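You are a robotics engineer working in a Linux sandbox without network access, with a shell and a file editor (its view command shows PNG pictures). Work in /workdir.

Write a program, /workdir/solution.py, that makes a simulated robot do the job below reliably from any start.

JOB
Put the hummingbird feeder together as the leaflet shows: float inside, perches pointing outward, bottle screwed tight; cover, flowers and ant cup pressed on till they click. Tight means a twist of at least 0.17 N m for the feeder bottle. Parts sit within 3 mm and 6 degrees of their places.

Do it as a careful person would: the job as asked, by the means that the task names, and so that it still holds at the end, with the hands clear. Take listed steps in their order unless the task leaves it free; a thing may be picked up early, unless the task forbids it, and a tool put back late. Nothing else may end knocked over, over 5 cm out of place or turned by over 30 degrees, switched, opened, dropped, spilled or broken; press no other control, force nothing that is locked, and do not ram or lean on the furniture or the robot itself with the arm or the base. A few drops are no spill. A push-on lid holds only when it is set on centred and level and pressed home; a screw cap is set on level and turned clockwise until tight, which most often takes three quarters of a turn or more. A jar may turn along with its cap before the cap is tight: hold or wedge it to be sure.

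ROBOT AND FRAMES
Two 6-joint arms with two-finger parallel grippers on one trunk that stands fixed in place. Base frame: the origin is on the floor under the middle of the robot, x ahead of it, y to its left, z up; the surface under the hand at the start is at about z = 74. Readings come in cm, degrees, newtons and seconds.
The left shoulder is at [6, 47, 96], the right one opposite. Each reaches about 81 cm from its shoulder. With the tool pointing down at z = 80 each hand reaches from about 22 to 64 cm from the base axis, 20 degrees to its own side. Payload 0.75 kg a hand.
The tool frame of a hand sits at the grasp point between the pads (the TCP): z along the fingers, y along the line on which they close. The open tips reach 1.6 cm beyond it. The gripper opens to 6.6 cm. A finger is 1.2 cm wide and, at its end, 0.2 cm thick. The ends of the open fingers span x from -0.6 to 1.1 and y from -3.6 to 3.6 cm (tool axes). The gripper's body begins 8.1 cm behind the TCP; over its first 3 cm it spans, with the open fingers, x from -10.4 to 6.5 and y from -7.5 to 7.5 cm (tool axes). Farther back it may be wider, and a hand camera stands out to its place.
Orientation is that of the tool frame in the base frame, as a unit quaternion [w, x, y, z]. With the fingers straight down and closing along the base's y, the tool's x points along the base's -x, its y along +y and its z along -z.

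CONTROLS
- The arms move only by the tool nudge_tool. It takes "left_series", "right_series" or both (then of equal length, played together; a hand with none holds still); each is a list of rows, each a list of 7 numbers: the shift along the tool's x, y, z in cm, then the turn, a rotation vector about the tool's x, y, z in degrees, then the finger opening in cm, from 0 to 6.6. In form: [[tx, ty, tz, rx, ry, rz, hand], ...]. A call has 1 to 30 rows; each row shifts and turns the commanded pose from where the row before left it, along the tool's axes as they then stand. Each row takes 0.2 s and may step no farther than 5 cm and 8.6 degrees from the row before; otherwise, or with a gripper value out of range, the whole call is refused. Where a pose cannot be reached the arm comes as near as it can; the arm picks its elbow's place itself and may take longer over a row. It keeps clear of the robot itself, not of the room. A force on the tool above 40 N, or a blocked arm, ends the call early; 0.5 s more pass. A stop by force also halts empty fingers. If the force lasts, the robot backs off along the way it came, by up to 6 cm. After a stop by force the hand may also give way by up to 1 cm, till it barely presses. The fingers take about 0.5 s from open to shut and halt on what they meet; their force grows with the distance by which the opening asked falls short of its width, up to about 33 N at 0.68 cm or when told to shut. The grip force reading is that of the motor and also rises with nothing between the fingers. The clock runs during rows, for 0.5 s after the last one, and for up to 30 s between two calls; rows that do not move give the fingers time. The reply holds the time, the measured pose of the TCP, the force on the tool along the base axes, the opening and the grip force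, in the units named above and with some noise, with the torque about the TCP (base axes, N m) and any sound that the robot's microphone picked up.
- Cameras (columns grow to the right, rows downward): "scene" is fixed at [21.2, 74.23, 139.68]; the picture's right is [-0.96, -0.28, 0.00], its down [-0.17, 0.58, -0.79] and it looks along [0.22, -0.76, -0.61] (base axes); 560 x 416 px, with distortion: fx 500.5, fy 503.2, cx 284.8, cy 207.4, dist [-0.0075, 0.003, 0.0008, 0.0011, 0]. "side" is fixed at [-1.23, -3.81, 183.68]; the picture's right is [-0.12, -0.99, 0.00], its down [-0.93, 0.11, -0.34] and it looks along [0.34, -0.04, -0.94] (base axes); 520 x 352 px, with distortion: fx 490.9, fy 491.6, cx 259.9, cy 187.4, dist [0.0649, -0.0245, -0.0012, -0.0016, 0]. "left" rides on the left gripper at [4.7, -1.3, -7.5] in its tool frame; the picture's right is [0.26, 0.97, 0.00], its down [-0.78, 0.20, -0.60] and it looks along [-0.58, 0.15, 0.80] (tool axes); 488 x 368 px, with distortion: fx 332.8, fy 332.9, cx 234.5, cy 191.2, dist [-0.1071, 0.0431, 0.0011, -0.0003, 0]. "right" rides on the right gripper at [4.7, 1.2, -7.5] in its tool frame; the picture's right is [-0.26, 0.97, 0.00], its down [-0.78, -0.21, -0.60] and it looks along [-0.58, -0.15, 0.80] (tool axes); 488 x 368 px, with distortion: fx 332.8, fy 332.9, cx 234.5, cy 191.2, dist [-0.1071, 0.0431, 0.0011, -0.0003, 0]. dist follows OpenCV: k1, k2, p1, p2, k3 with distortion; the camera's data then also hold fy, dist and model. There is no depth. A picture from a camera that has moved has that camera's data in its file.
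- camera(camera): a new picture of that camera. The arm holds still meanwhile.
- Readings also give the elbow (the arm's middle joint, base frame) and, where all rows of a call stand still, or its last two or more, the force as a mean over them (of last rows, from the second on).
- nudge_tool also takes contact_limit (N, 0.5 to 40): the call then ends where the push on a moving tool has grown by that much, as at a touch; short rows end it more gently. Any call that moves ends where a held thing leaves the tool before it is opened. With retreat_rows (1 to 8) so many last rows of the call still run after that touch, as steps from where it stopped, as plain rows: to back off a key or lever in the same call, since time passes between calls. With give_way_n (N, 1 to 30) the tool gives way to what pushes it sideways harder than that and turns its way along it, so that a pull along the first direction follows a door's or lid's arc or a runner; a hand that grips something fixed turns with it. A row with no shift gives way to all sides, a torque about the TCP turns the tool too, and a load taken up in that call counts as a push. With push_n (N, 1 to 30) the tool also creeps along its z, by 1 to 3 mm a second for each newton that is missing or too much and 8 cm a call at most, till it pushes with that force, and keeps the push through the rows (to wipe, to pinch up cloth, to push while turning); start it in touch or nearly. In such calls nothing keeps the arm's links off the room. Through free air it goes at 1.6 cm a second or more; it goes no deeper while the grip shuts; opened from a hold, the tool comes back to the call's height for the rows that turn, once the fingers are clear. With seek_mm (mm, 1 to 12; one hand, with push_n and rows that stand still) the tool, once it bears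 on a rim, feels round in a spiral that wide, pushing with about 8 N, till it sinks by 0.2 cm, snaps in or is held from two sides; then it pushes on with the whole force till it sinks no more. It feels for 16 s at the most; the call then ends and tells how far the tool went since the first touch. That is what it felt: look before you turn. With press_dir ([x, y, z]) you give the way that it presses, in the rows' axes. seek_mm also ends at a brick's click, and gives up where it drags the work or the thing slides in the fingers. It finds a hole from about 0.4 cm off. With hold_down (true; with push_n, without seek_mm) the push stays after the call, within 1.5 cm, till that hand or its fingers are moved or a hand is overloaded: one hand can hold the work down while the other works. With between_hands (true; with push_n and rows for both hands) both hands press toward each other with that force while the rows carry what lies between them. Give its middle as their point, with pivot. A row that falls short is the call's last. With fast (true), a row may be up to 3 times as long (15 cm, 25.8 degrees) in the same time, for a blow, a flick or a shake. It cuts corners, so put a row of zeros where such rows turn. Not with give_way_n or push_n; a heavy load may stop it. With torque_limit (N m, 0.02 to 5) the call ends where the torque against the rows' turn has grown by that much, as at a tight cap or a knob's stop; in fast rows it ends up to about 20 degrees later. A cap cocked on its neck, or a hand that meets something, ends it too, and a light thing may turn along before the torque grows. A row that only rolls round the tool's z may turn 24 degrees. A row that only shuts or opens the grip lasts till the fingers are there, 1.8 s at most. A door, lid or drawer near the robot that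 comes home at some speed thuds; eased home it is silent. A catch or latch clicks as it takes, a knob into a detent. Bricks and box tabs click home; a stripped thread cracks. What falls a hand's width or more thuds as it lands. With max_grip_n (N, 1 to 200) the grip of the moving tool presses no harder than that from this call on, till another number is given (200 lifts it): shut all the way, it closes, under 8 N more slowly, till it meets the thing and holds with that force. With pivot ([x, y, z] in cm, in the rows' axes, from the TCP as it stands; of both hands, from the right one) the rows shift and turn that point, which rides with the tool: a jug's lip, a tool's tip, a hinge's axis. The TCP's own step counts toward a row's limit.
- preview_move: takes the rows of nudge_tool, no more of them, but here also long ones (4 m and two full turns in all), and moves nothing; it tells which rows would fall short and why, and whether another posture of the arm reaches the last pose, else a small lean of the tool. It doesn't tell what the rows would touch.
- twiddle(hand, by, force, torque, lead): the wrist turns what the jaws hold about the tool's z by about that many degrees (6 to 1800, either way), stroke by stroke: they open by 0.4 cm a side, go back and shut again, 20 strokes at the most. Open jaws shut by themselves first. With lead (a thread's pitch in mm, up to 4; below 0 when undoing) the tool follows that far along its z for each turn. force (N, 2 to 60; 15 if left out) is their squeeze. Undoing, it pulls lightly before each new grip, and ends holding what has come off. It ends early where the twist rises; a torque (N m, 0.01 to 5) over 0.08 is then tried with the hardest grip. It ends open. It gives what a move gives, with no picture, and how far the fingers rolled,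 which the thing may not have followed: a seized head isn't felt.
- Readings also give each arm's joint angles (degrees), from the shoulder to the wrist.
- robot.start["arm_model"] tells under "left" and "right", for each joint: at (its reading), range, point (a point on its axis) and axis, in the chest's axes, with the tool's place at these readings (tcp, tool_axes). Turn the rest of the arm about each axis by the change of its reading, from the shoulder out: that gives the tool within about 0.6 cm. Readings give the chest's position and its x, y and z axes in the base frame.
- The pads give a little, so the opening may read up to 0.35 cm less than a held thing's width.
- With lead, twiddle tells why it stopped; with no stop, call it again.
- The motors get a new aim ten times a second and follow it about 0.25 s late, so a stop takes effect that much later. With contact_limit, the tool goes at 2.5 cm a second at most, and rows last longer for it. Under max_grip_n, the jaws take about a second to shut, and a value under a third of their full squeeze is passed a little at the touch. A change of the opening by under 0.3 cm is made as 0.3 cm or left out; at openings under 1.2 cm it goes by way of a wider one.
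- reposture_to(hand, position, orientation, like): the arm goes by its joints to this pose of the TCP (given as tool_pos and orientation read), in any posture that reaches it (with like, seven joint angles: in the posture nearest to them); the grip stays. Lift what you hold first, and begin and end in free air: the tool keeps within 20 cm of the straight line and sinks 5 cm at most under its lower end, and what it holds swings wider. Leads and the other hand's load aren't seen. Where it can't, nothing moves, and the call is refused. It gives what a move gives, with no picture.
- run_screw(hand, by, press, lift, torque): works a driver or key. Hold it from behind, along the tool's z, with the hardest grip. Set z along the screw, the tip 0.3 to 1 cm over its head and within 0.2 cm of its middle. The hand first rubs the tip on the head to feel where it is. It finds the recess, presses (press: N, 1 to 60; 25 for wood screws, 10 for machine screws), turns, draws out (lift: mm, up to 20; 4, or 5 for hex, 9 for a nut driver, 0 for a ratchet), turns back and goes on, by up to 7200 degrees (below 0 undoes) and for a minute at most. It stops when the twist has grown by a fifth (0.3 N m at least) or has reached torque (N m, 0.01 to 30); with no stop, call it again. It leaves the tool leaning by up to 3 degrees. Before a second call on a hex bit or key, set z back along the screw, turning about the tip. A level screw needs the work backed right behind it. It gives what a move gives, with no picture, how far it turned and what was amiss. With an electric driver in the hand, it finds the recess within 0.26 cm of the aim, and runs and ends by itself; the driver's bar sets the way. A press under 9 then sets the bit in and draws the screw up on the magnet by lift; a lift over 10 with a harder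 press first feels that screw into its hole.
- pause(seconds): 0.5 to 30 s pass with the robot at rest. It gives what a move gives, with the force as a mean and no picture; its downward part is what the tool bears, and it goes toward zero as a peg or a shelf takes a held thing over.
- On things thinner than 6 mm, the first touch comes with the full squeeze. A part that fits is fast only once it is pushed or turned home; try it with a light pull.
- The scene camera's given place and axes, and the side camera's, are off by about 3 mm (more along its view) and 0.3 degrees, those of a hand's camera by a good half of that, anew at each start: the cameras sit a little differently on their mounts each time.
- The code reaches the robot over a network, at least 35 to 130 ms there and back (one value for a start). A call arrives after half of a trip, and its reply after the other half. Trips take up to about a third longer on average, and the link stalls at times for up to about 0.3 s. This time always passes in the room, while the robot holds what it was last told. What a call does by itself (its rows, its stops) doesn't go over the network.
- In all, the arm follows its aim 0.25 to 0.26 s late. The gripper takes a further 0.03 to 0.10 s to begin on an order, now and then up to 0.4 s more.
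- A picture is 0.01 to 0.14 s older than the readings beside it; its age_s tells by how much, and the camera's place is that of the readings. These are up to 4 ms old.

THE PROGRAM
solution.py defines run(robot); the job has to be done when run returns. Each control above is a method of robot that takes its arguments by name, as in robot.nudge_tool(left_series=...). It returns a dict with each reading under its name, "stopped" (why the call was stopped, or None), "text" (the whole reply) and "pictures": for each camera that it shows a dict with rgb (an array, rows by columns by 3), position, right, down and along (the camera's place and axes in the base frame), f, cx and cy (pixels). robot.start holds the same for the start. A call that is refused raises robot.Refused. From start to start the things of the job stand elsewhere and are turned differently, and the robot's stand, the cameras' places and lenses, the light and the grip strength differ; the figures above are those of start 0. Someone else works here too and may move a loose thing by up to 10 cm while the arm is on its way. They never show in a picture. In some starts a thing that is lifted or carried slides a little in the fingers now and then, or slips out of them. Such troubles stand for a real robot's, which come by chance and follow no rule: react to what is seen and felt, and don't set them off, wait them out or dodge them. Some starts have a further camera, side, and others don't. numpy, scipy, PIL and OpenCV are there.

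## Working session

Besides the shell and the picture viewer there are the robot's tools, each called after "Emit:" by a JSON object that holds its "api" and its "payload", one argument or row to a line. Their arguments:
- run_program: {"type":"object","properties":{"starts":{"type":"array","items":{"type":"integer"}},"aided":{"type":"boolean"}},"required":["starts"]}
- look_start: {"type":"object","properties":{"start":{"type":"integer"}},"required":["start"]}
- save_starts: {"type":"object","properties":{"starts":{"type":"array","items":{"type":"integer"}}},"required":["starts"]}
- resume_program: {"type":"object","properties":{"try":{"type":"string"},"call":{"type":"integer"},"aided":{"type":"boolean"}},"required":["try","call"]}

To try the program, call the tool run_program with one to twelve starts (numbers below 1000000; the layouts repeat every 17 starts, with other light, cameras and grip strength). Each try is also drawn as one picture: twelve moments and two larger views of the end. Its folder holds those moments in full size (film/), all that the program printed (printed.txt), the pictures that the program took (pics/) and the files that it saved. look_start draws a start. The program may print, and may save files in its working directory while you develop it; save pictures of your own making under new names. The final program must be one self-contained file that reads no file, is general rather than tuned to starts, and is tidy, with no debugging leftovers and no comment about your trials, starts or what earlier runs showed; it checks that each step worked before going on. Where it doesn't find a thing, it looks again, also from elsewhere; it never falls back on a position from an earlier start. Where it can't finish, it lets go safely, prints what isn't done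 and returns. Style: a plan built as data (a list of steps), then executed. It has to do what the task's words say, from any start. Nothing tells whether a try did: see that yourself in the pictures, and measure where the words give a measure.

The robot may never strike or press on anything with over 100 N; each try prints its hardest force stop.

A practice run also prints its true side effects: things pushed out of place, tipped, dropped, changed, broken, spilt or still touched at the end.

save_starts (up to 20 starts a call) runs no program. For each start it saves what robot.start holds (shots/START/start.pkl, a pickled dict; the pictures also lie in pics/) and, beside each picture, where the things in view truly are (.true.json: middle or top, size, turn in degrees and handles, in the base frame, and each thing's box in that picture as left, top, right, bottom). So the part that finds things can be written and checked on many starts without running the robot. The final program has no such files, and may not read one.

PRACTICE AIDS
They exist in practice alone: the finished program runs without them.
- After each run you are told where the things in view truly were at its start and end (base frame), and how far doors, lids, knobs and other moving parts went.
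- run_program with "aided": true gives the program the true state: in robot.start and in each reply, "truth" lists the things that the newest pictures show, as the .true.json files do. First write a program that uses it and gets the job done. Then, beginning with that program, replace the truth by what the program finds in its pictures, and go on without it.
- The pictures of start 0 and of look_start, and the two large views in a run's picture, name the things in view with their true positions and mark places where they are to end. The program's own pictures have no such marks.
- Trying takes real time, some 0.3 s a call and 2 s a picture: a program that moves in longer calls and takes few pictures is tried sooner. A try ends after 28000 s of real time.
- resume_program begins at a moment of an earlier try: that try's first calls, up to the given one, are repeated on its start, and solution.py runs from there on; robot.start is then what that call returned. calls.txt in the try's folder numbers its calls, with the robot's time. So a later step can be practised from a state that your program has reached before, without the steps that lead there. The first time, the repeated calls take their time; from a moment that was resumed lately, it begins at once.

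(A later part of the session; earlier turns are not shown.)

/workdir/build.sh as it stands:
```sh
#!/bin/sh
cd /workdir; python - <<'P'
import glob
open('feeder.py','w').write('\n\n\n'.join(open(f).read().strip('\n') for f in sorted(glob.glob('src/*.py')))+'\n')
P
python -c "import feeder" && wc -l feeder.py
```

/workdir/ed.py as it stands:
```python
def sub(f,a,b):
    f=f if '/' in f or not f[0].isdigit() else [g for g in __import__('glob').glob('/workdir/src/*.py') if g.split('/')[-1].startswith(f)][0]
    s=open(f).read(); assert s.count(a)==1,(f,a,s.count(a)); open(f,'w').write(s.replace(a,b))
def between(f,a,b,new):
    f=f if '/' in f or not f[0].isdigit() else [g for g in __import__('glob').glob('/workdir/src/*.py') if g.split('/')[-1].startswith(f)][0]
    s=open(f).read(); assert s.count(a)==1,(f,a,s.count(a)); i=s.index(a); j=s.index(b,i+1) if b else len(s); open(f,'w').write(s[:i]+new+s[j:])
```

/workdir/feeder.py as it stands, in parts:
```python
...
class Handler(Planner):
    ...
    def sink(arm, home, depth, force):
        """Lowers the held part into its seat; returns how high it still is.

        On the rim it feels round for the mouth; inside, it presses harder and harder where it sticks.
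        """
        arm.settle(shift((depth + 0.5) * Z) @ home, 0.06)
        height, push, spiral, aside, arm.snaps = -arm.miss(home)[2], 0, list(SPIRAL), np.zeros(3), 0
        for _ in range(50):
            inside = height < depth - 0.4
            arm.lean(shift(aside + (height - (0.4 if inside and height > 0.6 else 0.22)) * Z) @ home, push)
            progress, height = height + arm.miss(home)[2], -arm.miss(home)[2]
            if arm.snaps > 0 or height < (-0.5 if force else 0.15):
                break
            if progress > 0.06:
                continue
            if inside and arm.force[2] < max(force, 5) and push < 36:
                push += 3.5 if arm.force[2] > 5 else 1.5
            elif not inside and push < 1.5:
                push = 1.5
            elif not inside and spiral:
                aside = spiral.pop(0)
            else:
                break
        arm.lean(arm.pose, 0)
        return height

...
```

```bash
cd /workdir && cat src/50_room.py src/60_scene.py
```

```text
# ---------------------------------------------------------------- the room and moving through it

class Room:
    """Everything the hands can run into, and safe ways between those things."""

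    def __init__(self, robot):
        self.arms = [Arm(robot, 'left'), Arm(robot, 'right')]
        self.things = []
        self.furniture = [fixture('table', (-50, 150), (-150, 150), (0, TABLE)),
                          fixture('platform', (-30, 18.5), (-64, 64), (0, 83.6))]
        self.random = np.random.default_rng(0)

    def load(self, arm):
        return [thing for thing in self.things if thing.is_on(arm)]

    def obstacles(self, *spared):
        return self.furniture + [thing for thing in self.things if not any(thing.is_on(one) for one in spared)]

    def load_points(self, root):
        """Points on a thing, or a hand's load, with all that is fixed to it, in the root's frame."""
        points = [apply(inv(root.pose) @ thing.pose, thing.kind.bulk.points[::1 + len(thing.kind.bulk.points) // 120])
                  for thing in self.things if thing.is_on(root)]
        return np.vstack([np.zeros((0, 3))] + points)

    @staticmethod
    def room_for(points, obstacles):
        """The least distance from each set of points to the obstacles."""
        return np.min([obstacle.distance(points).min(-1, initial=99) for obstacle in obstacles], 0)

    def clearance(self, arm, postures, gap, obstacles, load=np.zeros((0, 3))):
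        """The free room round the arm in each posture; its bulky links count as a little larger."""
        frames = arm.chain(postures + arm.error[:6])
        forearm = np.moveaxis(np.linspace(origin(frames[2]), origin(frames[3]), 8), 0, -2)
        tips = apply(frames[-1], np.vstack([finger_points(round(gap, 1)), load]))
        return np.minimum(self.room_for(tips, obstacles),
                          np.minimum(self.room_for(apply(frames[-1], HAND_BODY), obstacles) - 0.6,
                                     self.room_for(forearm, obstacles) - 5))

    def route(self, arm, goal):
        """Postures that lead to the goal: out of the tight spot, across as low as is safe, and in again."""
        obstacles, load = self.obstacles(arm), self.load_points(arm)
        ends = np.array([arm.q, goal])
        margin = min(1.3, *self.clearance(arm, ends, arm.gap, obstacles, load) - 0.15)
        tools = arm.tool(ends)
        inward = unit((arm.shoulder - origin(tools)) * [1, 1, 0])

        def free(a, b, margin):
            postures = np.linspace(a, b, int(np.abs(a - b) @ [0.7, 0.7, 0.6, 0.3, 0.3, 0.15]) + 2)
            return all(self.clearance(arm, part, arm.gap, obstacles, load).min() > margin
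                       for part in (postures[2::4], postures) if len(part))

        @cache
        def via(end, rise, back):
            height = max(origin(tools)[:, 2].min() + rise - tools[end, 2, 3], 0)
            posture = arm.solve(shift(height * Z + back * inward[end]) @ tools[end]) if height or back else ends[end]
            return posture if not np.isnan(posture).any() and free(ends[end], posture, margin) else None

        if norm(np.diff(origin(tools), axis=0))[0] < 8 and free(*ends, margin):
            return [goal]
        ways = grid((0, 1.5, 3, 5, 8, 12, 17, 23, 30), (0, 3, 8, 16), (0, 3, 8, 16))
        for wanted in (1.3, margin):
            for rise, out, back in ways[np.argsort(ways @ [1, 0.6, 0.6], kind='stable')]:
                first, second = via(0, rise, out), via(1, rise, back)
                if first is not None and second is not None and free(first, second, wanted):
                    return [first, first, second, second, goal]
        raise Trouble(f'the {arm.hand} arm has no free way')

    def go(self, arm, goal):
        arm.follow(self.route(arm, goal))

    def park(self, arm):
        goal = arm.solve(shift([30, 55 * arm.side, 102]) @ DOWN)
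        if norm(arm.q - goal) > 6:
            self.go(arm, goal)

    def use(self, arm):
        """Gets the other arm out of the way."""
        self.park(next(other for other in self.arms if other is not arm))

    def best_view(self, arm, tools, points, cost):
        """The free posture, for one of these poses, that is cheapest and shows most of the points."""
        postures, hidden = arm.solve(tools), finger_mask(arm, arm.gap)
        for thing in self.load(arm):
            hidden |= silhouette(arm.lens, arm.picture_size, inv(arm.pose @ arm.eye) @ thing.pose, thing.kind.bulk.solids)
        hidden[:8] = hidden[-8:] = hidden[:, :8] = hidden[:, -8:] = 1
        cost = cost(postures) + 12 * sample(hidden, project(arm.lens, apply(inv(tools @ arm.eye), points))).mean(1)
        obstacles, load = self.obstacles(arm), self.load_points(arm)
        for chunk in np.array_split(np.argsort(cost)[:min(np.isfinite(cost).sum(), 600)], 30):
            free = chunk[self.clearance(arm, postures[chunk], arm.gap, obstacles, load) > 1.5]
            if len(free):
                return postures[free[0]]
        raise Trouble(f'the {arm.hand} arm has nowhere to look from')

    def viewpoint(self, arm, points, distances, unlike=(), slant=45, past=()):
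        """A posture from which the camera sees the points, `past` some tall things, other than the given postures."""
        count = 4000
        tools = rot(self.random.normal(0, 18, (count, 3)) * [1, 1, 0]) @ turn(Z, self.random.uniform(0, 360, count)) @ DOWN
        spots = np.c_[self.random.uniform(0.15, 0.85, (count, 2)) * arm.picture_size, np.ones(count)]
        rays = unit(np.einsum('nij,nj->ni', (tools @ arm.eye)[:, :3, :3], spots @ inv(arm.lens).T))
        places = points.mean(0) - rays * self.random.uniform(*distances, (count, 1))

        def cost(postures):
            novelty = norm((postures[:, None] - np.reshape(unlike, (-1, 6))) * [1, 1.5, 1.5, 1, 1, 0.5]).min(1, initial=90)
            sight_lines = points.mean(0) - rays[:, None] * np.arange(2, 20, 2)[:, None]
            blocked = sum(5 * (thing.distance(sight_lines).min(1) < 1.5) for thing in past)
            return blocked + np.maximum(angle_between(rays, -Z) - slant, 0) / 5 + norm(postures - arm.q) / 120 - novelty / 25

        return self.best_view(arm, shift(places - origin(tools @ arm.eye)) @ tools, points, cost)

    def side_step(self, arm, pose, points):
        """A posture close to this pose of the tool, and hardly turned from it, from which the camera sees the points."""
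        steps = self.random.normal(0, 1, (3000, 6)) * [4, 4, 4, 4, 4, 4] * self.random.uniform(0.2, 2, (3000, 1))
        return self.best_view(arm, twisted(pose, steps), points, lambda postures: norm(postures - arm.solve(pose)) / 7)

    def photograph(self, arm):
        return View(arm, arm.robot.camera(camera=arm.hand)['pictures'][arm.hand])
# ---------------------------------------------------------------- knowing where things are

FEEDER_MARKS = lathe((8.5, 1), (6, 2.6), sides=12)
SLIDES = twisted(shift(PAD), grid((-0.8, -0.4, 0, 0.4, 0.8), [0], (-0.4, 0, 0.4, 0.8), [0], (-30, -12, 0, 12, 30), [0])) @ shift(-PAD)


def marks_of(thing):
    """A few points spread over a thing."""
    points = thing.kind.looks.points
    return apply(thing.pose, points[::1 + len(points) // 40])


class Scene(Room):
    """The room together with the ways of finding things in it and of keeping track of them."""

    def __init__(self, robot):
        super().__init__(robot)
        self.table = np.array([[18, -80], [90, 80]])
        self.leaflet = fixture('leaflet', (0, 1), (-1, 1), (0, 1), shift([200, 0, 0]))
        self.feeder = None

    def all_of(self, kind):
        return [thing for thing in self.things if thing.kind is kind]

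    def tall_things(self, beside):
        return [bottle for bottle in self.all_of(BOTTLE) if not bottle.is_on(beside)]

    def on_table_top(self, spot):
        behind = apply(inv(self.leaflet.pose), spot)[0]
        return (spot[:2] > self.table[0]).all() and (spot[:2] < self.table[1]).all() and (behind[0] < 0 or abs(behind[1]) > 21)

    def sight(self, view, thing):
        """A view with the pixels that tell nothing about this thing: what is before it or of its colour."""
        eye = origin(view.camera)

        def hides(other):
            if other is thing or other.kind in BLOCKS:
                return False
            if other.kind.colour == thing.kind.colour or (other.kind.colour, thing.kind.colour) == ('red', 'pink'):
                return True
            if thing.is_on(other) or thing.is_on(view.arm):
                return False
            return other.is_on(thing) or norm(other.centre - eye) < norm(thing.centre - eye)

        return view, view.hiding(filter(hides, self.things))

    def spotted(self, kind, views, known, spread=RESTING):
        """Matches of a kind to whatever the known things leave unexplained in the views, the surest first."""
        matches = []
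        for view in views:
            hidden = view.hiding([thing for thing in known if thing.kind not in BLOCKS] + [self.leaflet], 5)
            for blob in candidates(view, kind, hidden, self.on_table_top):
                match = recognise([(view, hidden)], kind, blob, spread)
                if match.score > 0.5:
                    match.score *= min(1, 0.55 + 0.5 * in_sight(view, kind, match.pose, hidden))
                    matches.append(match)
        return sorted(matches, key=lambda match: -match.score)

    def discover(self, kind, views):
        """Adds the parts of a kind that are still missing and that the views show."""
        for match in self.spotted(kind, views, self.things):
            thing = Thing(kind, match.pose)
            apart = all(other.distance(thing.centre[None]) > 0.4 * kind.looks.radius
                        for other in self.things if other.kind not in BLOCKS)
            if match.score > 0.45 and apart and len(self.all_of(kind)) < kind.count:
                thing.lost = match.score < 0.65 or thing.lies_oddly
                self.things.append(thing)

    # the first look round

    def sweep(self, arm, aside):
        """Pictures of an arm's half of the table from above."""
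        side, views = arm.side, []
        near = [shift([24, (y + aside) * side, 99]) @ turn(Y, 14) for y in (58, 41, 23, 5)]
        far = [shift([42, (y + aside) * side, 100]) @ turn(Z, -side * yaw) @ turn(Y, -4)
               for y, yaw in ((8, 8), (25, 0), (41, 0), (58, 0))]
        self.use(arm)
        arm.grip(OPEN)
        for pose in near + far:
            self.go(arm, arm.solve(pose @ DOWN))
            views.append(self.photograph(arm))
        return views

    def calibrate(self):
        """Looks at the base in many postures, which shows how the arms differ from their readings."""
        calibration, base = Calibration(self.arms), self.feeder
        for arm in self.arms[::-1]:
            self.use(arm)
            postures, used = [], 0
            while used < 8 and len(postures) < 13:
                postures.append(self.viewpoint(arm, apply(base.pose, FEEDER_MARKS), (23, 34), postures, slant=50))
                self.go(arm, postures[-1])
                view = self.photograph(arm)
                match = self.search(base, [(view, view.blocked)], LOOSE, LOOSE)
                if match.score > 0.7 and match.points > 100:
                    change = twist_to(base.pose, match.pose)
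                    if not calibration.stays or norm(change[[0, 1, 5]] / [1, 1, 6]) > (1 if used > 1 else 5):
                        calibration.begin_stay(match.pose)
                    calibration.add(view, match)
                    base.pose, used = calibration.stays[-1], used + 1
            if used < 5:
                raise Trouble(f'the {arm.hand} camera does not see the base')

    def survey(self):
        """Calibrates both arms and finds the furniture and all parts."""
        self.things, self.feeder, views = [], None, []
        self.furniture[2:] = [fixture('things', (18, 100), (-100, 100), (0, 88)),
                              fixture('leaflet', (0, 30), (-100, 100), (0, 31), shift([48, 0, TABLE]) @ turn(Y, 29.7))]
        for aside in (0, 8, 4):
            for arm in self.arms:
                views += self.sweep(arm, aside)
                remove_cast(arm, [view for view in views if view.arm is arm])
            if self.feeder is None:
                match = best_of(self.spotted(BASE, views, [], LOOSE))
                if match.score < 0.7:
                    continue
                self.feeder = Thing(BASE, on_table(BASE, levelled(match.pose)))
                self.things.append(self.feeder)
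                self.calibrate()
                self.table = np.array(find_table(views))
                self.leaflet = find_leaflet(views, self.table[1, 0])
            for kind in PARTS[1:]:
                self.discover(kind, views)
            if all(len(self.all_of(kind)) == kind.count for kind in PARTS):
                break
        if self.feeder is None:
            raise Trouble('the base is nowhere to be seen')
        self.things += find_blocks(views, self.things, self.on_table_top)
        (_, right), (far, left) = self.table
        self.furniture[2:] = [self.leaflet, fixture('wall', (far, 200), (-200, 200), (0, 200)),
                              fixture('ledge', (far - 7, 200), (-200, 200), (96, 200)),
                              fixture('neighbour', (0, 200), (-200, right), (0, 92)),
                              fixture('neighbour', (0, 200), (left, 200), (0, 92))]

    # looking again

    def search(self, thing, sights, near, anew):
        """The best match of a thing close to where it was or, failing that, in its neighbourhood."""
        kind, (view, hidden) = thing.kind, sights[-1]
        match = refine(sights, kind, thing.pose, near)
        if match.score < 0.8 or thing.lost and thing is not self.feeder:
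            blobs_near = candidates(view, kind, hidden, lambda spot: norm((spot - thing.centre)[:2]) < 16 and self.on_table_top(spot))
            other = best_of(recognise(sights, kind, blob, anew) for blob in blobs_near)
            if max(match.score, other.score) < 0.75 and len(sights) > 1 and kind in (PERCH, FLOWER):
                odd = best_of(recognise(sights, kind, blob, LOOSE, ANY_TURN) for blob in blobs_near)
                other = odd if odd.score > other.score + 0.05 else other
            match = other if other.score > match.score + 0.03 else match
        match.pose = spun_like(kind, match.pose, thing.pose)
        return match

    def locate(self, thing, views):
        """Updates a thing's pose from pictures; False if they do not show it."""
        if thing is self.feeder:
            thing.pose = on_table(BASE, levelled(thing.pose))
        match = self.search(thing, [self.sight(view, thing) for view in views], LEVEL if thing is self.feeder else KNOWN, RESTING)
        if match.score < 0.55 or match.points < (50 if thing is self.feeder else 25):
            return False
        thing.pose = match.pose
        return True

    def inspect(self, arm, thing):
        """Looks at a thing from near, and if it is gone, round about from higher up."""
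        self.use(arm)
        size, postures, views = thing.kind.looks.radius, [], []
        for attempt in range(8):
            points, distances = marks_of(thing), (13 + size, 18 + size)
            if attempt and not views:
                points, distances = thing.centre + lathe((5, 0), (11, 0), sides=12), (27, 36)
            postures.append(self.viewpoint(arm, points, distances, postures, 35, self.tall_things(thing)))
            self.go(arm, postures[-1])
            views = views[-1:] + [self.photograph(arm)]
            if self.locate(thing, views):
                if len(views) > 1 or thing.kind is not PERCH and not thing.lies_oddly and distances[0] < 27:
                    thing.lost = False
                    return
            else:
                view, hidden = self.sight(views[-1], thing)
                unsure = candidates(view, thing.kind, hidden, lambda spot: norm(spot - thing.centre) < 3)
                views = [view] if unsure or self.locate(thing, [view]) else []
        if thing is not self.feeder:
            self.things.remove(thing)
        raise Trouble(f'the {thing.kind.name} is not where it was')

    def measure_held(self, view, thing):
        """Fits the part between the fingers: as it was or, if that suits the picture badly, as it may have slid."""
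        kind, tool, (_, hidden) = thing.kind, view.arm.pose, self.sight(view, thing)
        match = fit([(view, hidden)], kind, thing.pose, HELD, (8, 5, 3, 2), tool[:3, :3], worth=25)
        if match.share < 0.85:
            poses = tool @ SLIDES @ thing.place
            overlaps = [overlap(view.covered(pose, kind.solids), view.coloured(kind.colour), hidden) for pose in poses]
            slid = max((fit([(view, hidden)], kind, pose, SLID, (14, 9, 5, 3, 2), tool[:3, :3], worth=50)
                        for pose in (thing.pose, *poses[np.argsort(overlaps)[-2:]])), key=lambda match: match.share)
            if slid.share > max(match.share + 0.15, 0.6) and slid.points > 1.1 * match.points:
                match = slid
        if match.share > 0.35 and match.points >= 15:
            thing.pose = match.pose
        return match

    def sits(self, view, thing):
        """Whether a picture shows a part in the place where it has been put; None if that place is hidden."""
        view, hidden = self.sight(view, thing)
        if in_sight(view, thing.kind, thing.pose, hidden) > 0.3:
            return refine([(view, hidden)], thing.kind, thing.pose, SEATED).score > 0.55
```

```bash
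cd /workdir && cat src/70_planner.py exp.py lg.sh; cat solution.py
```

```text
# ---------------------------------------------------------------- choosing arm, grasp and goal

HOVER = 5.0
OVER_BOTTLE = 19.0
RELAY_COST = 4.0


@cache
def grasps(kind):
    """All poses of the tool on a part in which the fingers fit round it, and the grip of each; firm grips come first."""
    poses, grips = [], []
    for grip in kind.grips:
        across = unit(np.cross(Z + 1e-6 * Y, grip.axes))
        frames = np.array([pose_from([x, y, np.cross(x, y)], grip.centre) for x, y in zip(across, grip.axes)])
        tools = frames[:, None, None] @ turn(Y, np.arange(-180, 180, grip.step))[:, None] @ about_z(2) @ shift(grip.depth * Z - PAD)
        tools = tools.reshape(-1, 4, 4)
        for gap in (grip.width + 0.4, grip.gap):
            hand = np.vstack([finger(gap, side, z) for side in (-1, 1) for z in np.arange(1.6, -6, -0.3)] + [HAND_BODY])
            tools = tools[kind.bulk.distance(apply(tools, hand)).min(1) > 0.02]
        poses += list(tools)
        grips += [grip] * len(tools)
    return np.array(poses), grips


@dataclass
class Move:
    """One carry: an arm takes a thing with a grasp and brings it to a goal, a seat or a spot on the table.

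    A part that is let go over the table comes to `rest` in a pose of its own.
    """
    cost: float
    arm: Arm = None
    thing: Thing = None
    grasp: np.ndarray = None
    grip: Grip = None
    goal: np.ndarray = None
    rest: np.ndarray = None
    source: np.ndarray = None


class Planner(Scene):
    """Weighs up the ways of bringing a part somewhere."""

    @staticmethod
    def strain(arm, tools):
        """How awkward these poses of the tool are: far from upright or near the ends of the joints' travel."""
        tilt = angle_between(axis_of(tools), -Z)
        cost = np.full(tilt.shape, np.inf)
        q = arm.solve(tools[tilt < 62])
        near_end = np.maximum(1 - np.minimum(q - JOINT_LOW, JOINT_HIGH - q) / [10, 12, 25, 40, 15, 25], 0)
        cost[tilt < 62] = np.nan_to_num((tilt[tilt < 62] / 28) ** 2 + 2 * np.square(near_end).sum(-1), nan=np.inf)
        return cost

    def effort(self, arm, tools, grips, lift, obstacles):
        """The cost of having the tool in these poses, with room to come and go, to shut and to lift the part."""
        cost, mounted = self.strain(arm, tools), [thing for thing in obstacles if thing.holder is self.feeder]
        for grip in set(grips):
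            chosen = np.isfinite(cost) & [other is grip for other in grips]
            _, first, same = np.unique(np.int32(np.round(tools[chosen][:, :3].reshape(-1, 12) * 50 + 0.123)), axis=0,
                                       return_index=True, return_inverse=True)
            poses, room = tools[chosen][first], np.ones(len(first))
            checks = [(way, grip.gap, obstacles, 0) for way in
                      (poses, poses @ shift(-2 * Z), poses @ shift(-HOVER * Z), shift(lift * Z) @ poses)]
            for way, gap, things, margin in checks + [(poses, grip.width, mounted, 0.1)] * bool(mounted):
                postures = arm.solve(way)
                room[np.isnan(postures[:, 0])] = 0
                for part in np.array_split(np.flatnonzero(room > 0.1), 1 + len(poses) // 200):
                    room[part] = np.minimum(room[part], self.clearance(arm, postures[part], gap, things) - margin)
            cost[chosen] += np.where(room > 0.1, 2 * (1 - room) ** 2, np.inf)[same.ravel()]
        return cost

    def fetching(self, arm, thing):
        """The cost of each grasp on a thing where it lies."""
        poses, grips = grasps(thing.kind)
        return self.effort(arm, thing.pose @ poses, grips, 3, self.obstacles(thing, arm)) + [grip.cost for grip in grips]

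    def direct(self, thing, goals, lift):
        """The best single carry of a thing to one of the goals."""
        poses, grips = grasps(thing.kind)
        best = Move(np.inf)
        for arm in self.arms:
            fetch = np.where([grip.firm for grip in grips], self.fetching(arm, thing), np.inf)
            usable = np.flatnonzero(fetch < min(best.cost, fetch.min() + 6))
            if len(usable):
                cost = fetch[usable] + self.effort(arm, goals[:, None] @ poses[usable], [grips[k] for k in usable],
                                                   lift, self.obstacles(thing, arm))
                goal, index = np.unravel_index(cost.argmin(), cost.shape)
                if cost.min() < best.cost:
                    best = Move(cost.min(), arm, thing, poses[usable[index]], grips[usable[index]], goals[goal])
        return best

    def free_spots(self, spared, inset, step=2):
        """Spots on the table top and the free room round each."""
        spots = grid(np.arange(max(self.table[0, 0], 20) + inset, self.table[1, 0] - inset, step),
                     np.arange(self.table[0, 1] + inset, self.table[1, 1] - inset, step), [TABLE])
        spots = spots[[self.on_table_top(spot) for spot in spots]]
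        room = np.full(len(spots), 99.0)
        for obstacle in self.obstacles(*spared)[2:]:
            hull = cv2.convexHull(np.float32(apply(obstacle.pose, obstacle.kind.bulk.points)[:, :2]))
            room = np.minimum(room, [-cv2.pointPolygonTest(hull, tuple(map(float, spot[:2])), True) for spot in spots])
        return spots, room

    def places_for(self, thing):
        """Free places on the table: the poses in which to let a thing go, those it comes to rest in, and their cost."""
        kind = thing.kind
        spots, room = self.free_spots([thing], 5 + kind.looks.radius)
        crowded = np.maximum(kind.looks.radius + 6 - room, 0) ** 2 / 8 + np.where(room < kind.looks.radius + 1.5, np.inf, 0)
        crowded += norm(spots - thing.centre) / 60
        reach = np.array([stretch(arm, spots, 48) + np.maximum(38 - distance_from(arm, spots), 0) for arm in self.arms])
        chosen = {index for score in (*reach, reach.sum(0)) for index in spread_out(spots, score + crowded, 2, 5)}
        if not chosen:
            raise Trouble(f'there is no room for the {kind.name}')
        places = [(spots[index], crowded[index], yaw, drop) for index in chosen for yaw in about_z(12) for drop in kind.drops]
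        let_go, resting = (on_table(kind, np.array([shift(spot) @ yaw @ drop[k] @ shift(-kind.looks.centre)
                                                    for spot, _, yaw, drop in places])) for k in (0, 1))
        return let_go, resting, np.array([crowd + angle_between(drop[0][2, :3], drop[1][2, :3]) / 40 for _, crowd, _, drop in places])

    def over_table(self, arm, kind, places):
        """The cost of each grasp on a part in each of these free places."""
        poses, grips = grasps(kind)
        hands = np.array([apply(pose, np.vstack([finger(grip.gap, -1, 1.6), finger(grip.gap, 1, 1.6), HAND_BODY]))
                          for pose, grip in zip(poses, grips)])
        levels, same = np.unique(places[:, 2].round(3), axis=0, return_inverse=True)
        lowest = (hands @ levels[:, :3].T + levels[:, 3] - TABLE - np.r_[np.zeros(12), np.full(len(HAND_BODY), 0.6)][:, None]).min(1)
        place, index = np.nonzero(lowest.T[same.ravel()] > 0.15)
        cost = np.full((len(places), len(poses)), np.inf)
        cost[place, index] = self.strain(arm, places[place] @ poses[index])
        return cost

    def relay(self, thing, goals, lift):
        """The best first carry of a series that lays a part down and takes it anew till it can go to a goal."""
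        poses, grips = grasps(thing.kind)
        let_go, resting, penalty = self.places_for(thing)
        penalty, extra = penalty + RELAY_COST, np.array([grip.cost for grip in grips])
        firm, seat = [grip for grip in grips if grip.firm], np.full((2, len(grips)), np.inf)
        for k, arm in enumerate(self.arms):
            seat[k, :len(firm)] = self.effort(arm, goals[:, None] @ poses[:len(firm)], firm, lift, self.obstacles(thing, arm)).min(0)
        put, take = ([self.over_table(arm, thing.kind, places) for arm in self.arms] for places in (let_go, resting))
        onward = np.full(len(let_go), np.inf)
        for _ in range(3):
            held = [np.minimum(seat[k], (put[k] + (onward + penalty)[:, None]).min(0)) for k in range(2)]
            onward = np.min([(take[k] + held[k] + extra).min(1) for k in range(2)], 0)
        best = Move(np.inf)
        for k, arm in enumerate(self.arms):
            cost = self.fetching(arm, thing) + put[k] + (onward + penalty)[:, None]
            order = np.argsort(cost, axis=None)[:min(np.isfinite(cost).sum(), 400)]
            place, index = np.unravel_index(order, cost.shape)
            if len(order):
                total = cost[place, index] - put[k][place, index] + self.effort(
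                    arm, let_go[place] @ poses[index], [grips[i] for i in index], 3, self.obstacles(thing, arm))
                if total.min() < best.cost:
                    place, index = place[total.argmin()], index[total.argmin()]
                    best = Move(total.min(), arm, thing, poses[index], grips[index], let_go[place], resting[place])
        return best

    def next_move(self, things, goals, lift):
        """A good carry for one of the things: straight to a goal if that is easy enough."""
        best = Move(np.inf)
        for plan, good_enough in ((self.direct, 3), (self.relay, 12)):
            for thing in sorted(things, key=lambda thing: norm(thing.centre - self.feeder.centre)):
                best = min(best, plan(thing, goals, lift), key=lambda move: move.cost)
                if best.cost < good_enough:
                    break
            if best.cost < 8:
                break
        if best.arm is None:
            for thing in things:
                thing.lost = True
            raise Trouble(f'no hand can bring the {things[0].kind.name} to its place')
        return best

    def site_cost(self, spots, parts):
        """How hard it is to bring the parts to a feeder that stands on these spots, and to screw its bottle tight."""
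        onto = np.array([stretch(arm, spots, 51) for arm in self.arms])
        above = shift(spots * [1, 1, 0] + (TABLE + OVER_BOTTLE + 1) * Z) @ DOWN
        cost = np.min([30 * stretch(arm, spots, 53) + 50 * np.isnan(arm.solve(above @ about_z(2)[:, None])[..., 0]).all(0)
                       for arm in self.arms], 0)
        for part in parts:
            fetch = np.array([stretch(arm, part.centre, 55) for arm in self.arms])
            cost += np.minimum((fetch[:, None] + onto).min(0) - fetch.min(), onto.min(0) + 2 * RELAY_COST)
        return cost

    def better_site(self, parts):
        """The carry of the feeder to a place that suits the parts better; its cost is net of that gain."""
        feeder = self.feeder
        spots, room = self.free_spots([feeder], 9, step=1)
        cost = self.site_cost(spots, parts) + np.where(room > 9.6, np.maximum(13 - room, 0) ** 2 / 4, np.inf)
        cost += np.maximum(31 - spots[:, 0], 0) ** 2 / 2 - self.site_cost(feeder.centre[None], parts)
        best = Move(np.inf)
        for index in spread_out(spots, cost, 5, 4):
            if cost[index] < min(best.cost, -RELAY_COST):
                move = self.direct(feeder, shift(spots[index]) @ about_z(12), 3)
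                move.cost += cost[index]
                best = min(best, move, key=lambda move: move.cost)
        return best


def distance_from(arm, spots):
    return norm((spots - arm.shoulder)[..., :2])


def stretch(arm, spots, easy):
    """A cost that grows as spots lie farther from an arm's shoulder than is easy."""
    return np.maximum(distance_from(arm, spots) - easy, 0) ** 2 / 50


def spread_out(spots, cost, count, apart):
    """The indices of the cheapest few spots that lie well apart."""
    chosen = []
    for index in np.argsort(cost)[:np.isfinite(cost).sum()]:
        if len(chosen) < count and all(norm(spots[index] - spots[other]) >= apart for other in chosen):
            chosen.append(index)
    return chosen
"""helpers for experiments on the robot"""
import os; os.environ['OMP_NUM_THREADS']=os.environ['OPENBLAS_NUM_THREADS']='1'
import sys; sys.path.insert(0,'/workdir')
from dev import *
import feeder as F, state, traceback
from feeder import *
def show(v,g=.7): return np.uint8(np.clip(255*(np.maximum(v.image,0)/255)**g,0,255)).copy()
def overlay(im,v,pose,solids,col=(0,255,255)):
    p,n=v.outline(pose,solids)
    for x,y in project(v.lens,p):
        if 0<=y<im.shape[0]-1 and 0<=x<im.shape[1]-1: im[int(round(y)),int(round(x))]=col
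def instrument(cls,P):
    """log calls of the main methods; save overlays of each picture with the state after it was used"""
    os.makedirs('ov',exist_ok=True); last=[]
    def draw(S):
        if last:
            v,n=last[0]; im=show(v)
            for t in S.things:
                if t.kind not in BLOCKS and norm(t.centre-origin(v.camera))<45 and apply(inv(v.camera),t.centre)[0,2]>3:
                    pose=v.arm.tool(v.q)@inv(v.arm.pose)@t.pose if t.is_on(v.arm) else t.pose
                    for sol in [t.kind.solids]+list(t.kind.patches.values()): overlay(im,v,pose,sol,(255,0,255) if t.is_on(v.arm) else (0,255,255))
            cv2.imwrite('ov/%03d.png'%n,im[...,::-1])
    def err(th):
        name={'feeder':'base'}.get(th.kind.name,th.kind.name); ts=[t for t in P.truth or [] if NAMES.get(t['name'])==name]
        if not ts: return ''
        c=apply(th.pose,np.array({'perch':[1.4,0,-.75],'bottle':[0,0,6.35],'ant cup':[0,0,1.9],'base':[0,0,1.3]}.get(name,th.kind.looks.centre)))[0]
        t=min(ts,key=lambda t:norm(c-t['centre'])); return 'ERR %s tilt %.0f/%s'%((c-t['centre']).round(1),angle_between(axis_of(th.pose),Z),t['tilt'])
    def wrap(name):
        f=getattr(cls,name)
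        def g(S,*a,**k):
            th=next((x for x in a if isinstance(x,Thing)),None); before=th.pose if th else None
            r=f(S,*a,**k)
            if name=='photograph': last[:]=[(r,P.n)]; draw(S)
            elif name=='search': F.SCORE='score %.2f share %.2f pts %d'%(r.score,r.share,r.points)
            elif name in('next_move','better_site'):
                m=r; tl=lambda T:round(angle_between(axis_of(T),-Z))
                P.note('MOVE',name,'%.1f'%m.cost,*((m.thing.kind.name,m.arm.hand,'w',m.grip.width,'tilts',tl(m.thing.pose@m.grasp),tl(m.goal@m.grasp),'from',m.thing.centre,'up',m.thing.pose[2,:3],'to',origin(m.goal),'RELAY' if m.rest is not None else '') if m.arm else ()))
            else:
                P.note(name,th.kind.name,r if name in('locate','sits') else '%.2f/%d'%(r.share,r.points),twist_to(before,th.pose),F.SCORE if name=='locate' else F.LAST if name=='sits' else '',err(th)); draw(S)
            return r
        setattr(cls,name,g)
    for n in ('photograph','locate','measure_held','sits','search','next_move','better_site'): wrap(n)
    F.SCORE=F.LAST=''; ofit=F.fit
    def fit(*a,**k):
        m=ofit(*a,**k); F.LAST='share %.2f pts %d'%(m.share,m.points); return m
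    F.fit=fit
    osink=cls.sink; olean=Arm.lean; trace=[]
    def lean(s,goal,force):
        olean(s,goal,force)
        if trace: trace.append('%d:%.2f,%.2f,%.2f/%.0f'%(force,*(-s.miss(trace[0])),s.force[2]))
    Arm.lean=lean
    def sink(arm,home,depth,force):
        trace[:]=[home]
        try: r=osink(arm,home,depth,force); P.note('SINK %.2f snapped %s'%(r,arm.snaps),' '.join(trace[1:])); return r
        finally: trace.clear()
    cls.sink=staticmethod(sink); ostroke=cls.stroke
    def stroke(S,arm):
        r=ostroke(S,arm); P.note('STROKE %.0f %.2f z %.2f'%(*r,arm.pose[2,3])); return r
    cls.stroke=stroke; ogrip=Arm.grip
    def grip(s,o):
        ogrip(s,o)
        if o==0: P.note('grip',s.hand,s.gap,s.force,s.reply[s.hand+'_grasp_force'])
    Arm.grip=grip
    osend=Arm.send
    def send(s,rows,**k):
        r=osend(s,rows,**k)
        odd={a:b for a,b in r.items() if not a.startswith(('left_','right_','chest','left joints allow','right joints allow')) and a not in('text','pictures','clock','truth','stops so far') and not a.startswith('stopped in') and b is not None}
        if odd and odd!={'heard':'snap'}: P.note('  send',s.hand,len(rows),{a:(np.round(b,2) if a=='press_dir' else b) for a,b in k.items()},'gap',s.gap,'F',r[s.hand+'_force'],'T',r[s.hand+'_ft_torque'],odd)
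        return r
    Arm.send=send
def rel(S,thing):
    """thing in the feeder's frame"""
    T=inv(S.feeder.pose)@thing.pose; return np.r_[origin(T),rotvec(T)]
def checkpoint(S,P,name,extra=None):
    state.save(F,S,f'state_{P.n}.pkl',extra); P.note('CHECKPOINT',name,P.n)

def resumed(cls,P,run,n):
    S,extra=state.restore(F,cls,P,f'/workdir/runs/{run}/state_{n}.pkl'); P.n=n; return S,extra

def full(robot,resume=None,first=None):
    """the plan with checkpoints; resume=(run,call)"""
    P=Proxy(robot); instrument(Assembler,P); S=Assembler(P); i0=0
    if resume: S,i0=resumed(Assembler,P,*resume)
    def pr(*a): P.note('PRINT',*a)
    F.print=pr; count=[]; osucc=F.succeeds
    def succeeds(robot,action,*a):
        r=osucc(robot,action,*a)
        if not r:
            state.save(F,S,f'trouble_{P.n}.pkl',i); count.append(i)
            if count.count(i)>3 or P.clock>1500: raise RuntimeError('enough')
        return r
    F.succeeds=succeeds
    try:
        for i,step in list(enumerate(PLAN))[i0 if first is None else first:]:
            P.note('STEP',i,step.name); state.save(F,S,f'state_{P.n}.pkl',i)
            if not carry_out(P,S,step): P.note('FAILED'); print('FAILED',step.name); carry_out(P,S,PLAN[-1]); return
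            if i==0: P.note('found',[(t.kind.name[:3],*t.centre[:2].round().tolist()) for t in S.things])
        P.note('DONE'); print('done')
    except Exception: P.note(traceback.format_exc()); print('CRASH',PLAN[i].name,traceback.format_exc()[-60:])
#!/bin/sh
# lg.sh run from to [pattern] [width]
awk -v a=$2 -v b=$3 '{n=substr($1,2)+0; if ($0 ~ /^\[/) ok=(n>=a && n<=b); if (ok) print}' runs/$1/log.txt | grep -E "${4:-.}" | sed -E 's/ cpu=[0-9]+//; s/  +/ /g; s/\[ /[/g; s/ \]/]/g' | cut -c1-${5:-150}
import sys; sys.path.insert(0,'/workdir')
from exp import *
def run(robot): full(robot)
```

```bash
cd /workdir && for s in 0 2 3 6 8 9 12 13; do echo "== s$s"; awk '/STEP 2 /{f=1} /STEP 3 /{f=0} f' runs/019_start$s/log.txt | grep -E "MOVE|SINK|PRINT" | sed -E 's/ cpu=[0-9]+//; s/  +/ /g' | cut -c1-520; done
```

```text
== s0
[100 t=164] MOVE next_move 2.5 cover left w 3.9 tilts 30 30 from [42.17 23.2 75.6 ] up [ 0.01 -0. 1. ] to [46.25 -7.01 75.99] 
[149 t=238] SINK -0.06 snapped 0 0:0.06,0.13,0.93/0 0:0.03,0.15,0.61/0 0:0.03,-0.00,0.63/-0 1:0.05,-0.05,0.58/4 1:0.05,-0.04,0.58/4 1:0.06,-0.04,0.55/2 1:0.15,-0.15,0.54/3 1:0.04,-0.17,0.21/8 1:0.02,-0.16,0.22/6 5:0.03,-0.17,0.21/9 8:0.03,-0.16,0.20/11 12:0.04,-0.17,0.19/16 15:0.05,-0.19,0.18/20 19:0.10,-0.27,0.13/21 22:0.17,-0.30,0.03/24 22:0.15,-0.30,0.01/22 26:0.23,-0.37,-0.03/29 29:0.29,-0.43,-0.05/32 33:0.25,-0.42,-0.05/28 36:0.29,-0.43,-0.06/37 0:1.24,-1.85,4.92/-2
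[180 t=273] SINK 0.14 snapped 0 0:0.18,-0.24,1.39/-0 1:0.00,0.09,0.76/-0 1:0.10,0.03,0.58/0 1:0.15,-0.02,0.57/2 1:0.27,-0.21,0.56/0 1:0.29,-0.21,0.52/7 1:0.24,-0.21,0.56/0 1:0.17,-0.30,0.26/6 1:0.13,-0.17,0.24/2 1:0.19,-0.27,0.23/11 5:0.19,-0.28,0.23/8 8:0.21,-0.29,0.21/12 12:0.22,-0.28,0.20/17 15:0.22,-0.29,0.19/19 19:0.23,-0.30,0.18/20 22:0.26,-0.31,0.17/25 26:0.26,-0.31,0.16/24 29:0.27,-0.32,0.16/29 33:0.29,-0.33,0.14/33 0:0.24,-0.33,0.21/8
[183 t=275] PRINT the left arm cannot reach that far
[192 t=288] MOVE next_move 2.5 cover left w 3.9 tilts 29 30 from [43.42 10.77 75.5 ] up [-0.01 0. 1. ] to [46.42 -6.9 76.02] 
[238 t=354] SINK -0.23 snapped 1 0:0.10,-0.10,1.08/1 0:0.07,-0.02,0.84/0 0:0.10,-0.07,0.83/0 1:-0.08,0.18,0.17/-0 1:0.11,-0.10,0.10/1 1:0.15,-0.18,0.09/4 3:0.19,-0.20,0.05/5 6:0.21,-0.27,-0.02/10 6:0.24,-0.27,-0.03/12 10:0.22,-0.27,-0.03/12 13:0.21,-0.25,-0.04/15 17:0.26,-0.34,-0.06/19 20:0.30,-0.39,-0.23/21 0:0.42,-0.53,-0.18/1
== s2
[96 t=148] MOVE next_move 0.0 cover left w 3.9 tilts 0 0 from [36.32 36.2 75.54] up [ 0. -0. 1.] to [38.35 5.43 76. ] 
[121 t=182] SINK -0.01 snapped 1 0:-0.05,-0.01,0.87/1 0:-0.12,0.07,0.56/0 0:-0.13,0.13,0.23/1 0:-0.05,-0.01,0.19/5 1:0.11,-0.18,0.15/7 5:0.11,-0.18,0.12/13 8:0.13,-0.18,0.12/15 12:0.13,-0.17,0.12/16 15:0.12,-0.16,0.12/20 19:0.10,-0.11,-0.01/21 0:0.07,-0.13,-0.02/5
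== s3
[152 t=212] MOVE next_move 0.3 cover left w 3.9 tilts 7 7 from [28.29 48.75 75.6 ] up [0. 0. 1.] to [27.8 12.49 76.01] 
[162 t=228] PRINT the left arm was stopped: stopped in row 8 (left hand): the held thing left the tool; the commanded pose is now the measured one
[165 t=230] MOVE next_move 0.1 cover left w 3.9 tilts 7 7 from [31.55 40.03 75.62] up [0. 0. 1.] to [27.8 12.49 76.01] 
[196 t=265] SINK 0.08 snapped 1 0:-0.00,0.01,0.77/-0 0:0.04,-0.04,0.36/-1 0:0.13,-0.10,0.22/7 0:0.13,-0.11,0.21/8 3:0.14,-0.13,0.20/12 7:0.13,-0.14,0.20/16 10:0.12,-0.14,0.19/19 14:0.10,-0.09,0.08/22 0:0.09,-0.09,0.08/12
== s6
[98 t=148] MOVE next_move 0.1 cover left w 3.9 tilts 7 8 from [35.7 36.72 75.57] up [ 0.01 -0. 1. ] to [36.21 -2.69 75.98] 
[137 t=210] SINK 0.06 snapped 1 0:-0.06,0.10,0.64/-0 0:0.00,-0.00,0.31/0 0:0.01,-0.02,0.19/4 0:0.01,-0.03,0.19/5 1:0.05,-0.07,0.18/7 5:0.13,-0.21,0.12/15 8:0.15,-0.21,0.13/16 12:0.16,-0.20,0.13/18 15:0.15,-0.21,0.06/22 0:0.13,-0.25,0.05/3
== s8
[103 t=155] MOVE next_move 0.0 cover left w 3.9 tilts 0 0 from [34.26 30.43 75.54] up [0. 0. 1.] to [40.81 2.14 76.04] 
[136 t=200] SINK 0.08 snapped 1 0:0.05,-0.11,1.07/-1 1:-0.05,0.03,1.05/-1 1:0.12,0.05,0.94/0 1:0.14,-0.01,0.76/0 1:0.13,0.08,0.57/-0 1:0.12,0.04,0.52/1 1:-0.00,0.04,0.20/9 1:0.01,0.03,0.20/9 5:0.00,0.03,0.19/11 8:0.00,0.04,0.18/11 12:-0.01,0.05,0.18/13 15:-0.01,0.04,0.17/15 19:-0.01,0.04,0.17/18 22:0.04,-0.02,0.08/27 0:-0.02,0.04,0.14/0
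== s9
[101 t=177] MOVE next_move 0.0 cover left w 3.9 tilts 0 0 from [37.61 50.56 75.54] up [0. 0. 1.] to [40.1 20.23 76.04] 
[132 t=216] SINK -0.06 snapped 1 0:0.23,-0.10,0.93/-0 0:0.03,0.06,0.67/-0 0:-0.05,0.10,0.44/1 0:0.13,-0.09,0.24/0 0:0.12,-0.10,0.16/4 0:0.14,-0.11,0.14/6 3:0.15,-0.11,0.14/8 7:0.19,-0.14,0.11/16 10:0.19,-0.14,0.10/18 14:0.20,-0.14,0.10/20 17:0.23,-0.10,-0.06/25 0:0.23,-0.11,-0.04/8
== s12
[101 t=151] MOVE next_move 1.4 cover left w 3.9 tilts 22 23 from [43.79 41.17 75.54] up [ 0. -0. 1.] to [50.45 0.38 76.02] 
[138 t=200] SINK -0.06 snapped 1 0:0.05,0.07,0.57/-0 0:0.08,0.04,0.23/-0 0:0.14,0.02,0.18/6 3:0.23,-0.07,0.18/9 7:0.26,-0.13,0.17/13 10:0.28,-0.18,0.17/17 14:0.39,-0.26,0.16/19 17:0.41,-0.27,0.14/23 21:0.39,-0.27,-0.06/22 0:0.38,-0.27,-0.06/8
== s13
[103 t=153] MOVE next_move 0.0 cover left w 3.9 tilts 0 0 from [32.4 24.21 75.55] up [0. 0. 1.] to [29.56 0.75 76. ] 
[130 t=185] SINK -0.01 snapped 1 0:-0.01,0.05,0.89/0 0:-0.07,0.13,0.58/0 0:-0.06,0.12,0.28/-1 0:0.02,-0.03,0.14/5 0:0.02,-0.03,0.14/8 3:0.02,-0.03,0.13/10 7:0.02,-0.03,0.13/14 10:0.03,-0.05,0.11/19 14:0.03,-0.05,0.11/20 17:0.03,-0.05,0.10/22 21:0.01,0.02,-0.01/24 0:0.00,0.03,0.01/2
```

```bash
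cd /workdir && python - <<'P'
from ed import *
sub('80','''            elif not inside and push < 1.5:
                push = 1.5
''','''            elif not inside and push < (4 if height > depth + 0.15 and arm.force[2] < 3 else 1):
                push += 1.5
''')
sub('80','''                aside = spiral.pop(0)
''','''                aside, push = spiral.pop(0), 1.5
''')
P
./build.sh
```

```text
1950 feeder.py
```

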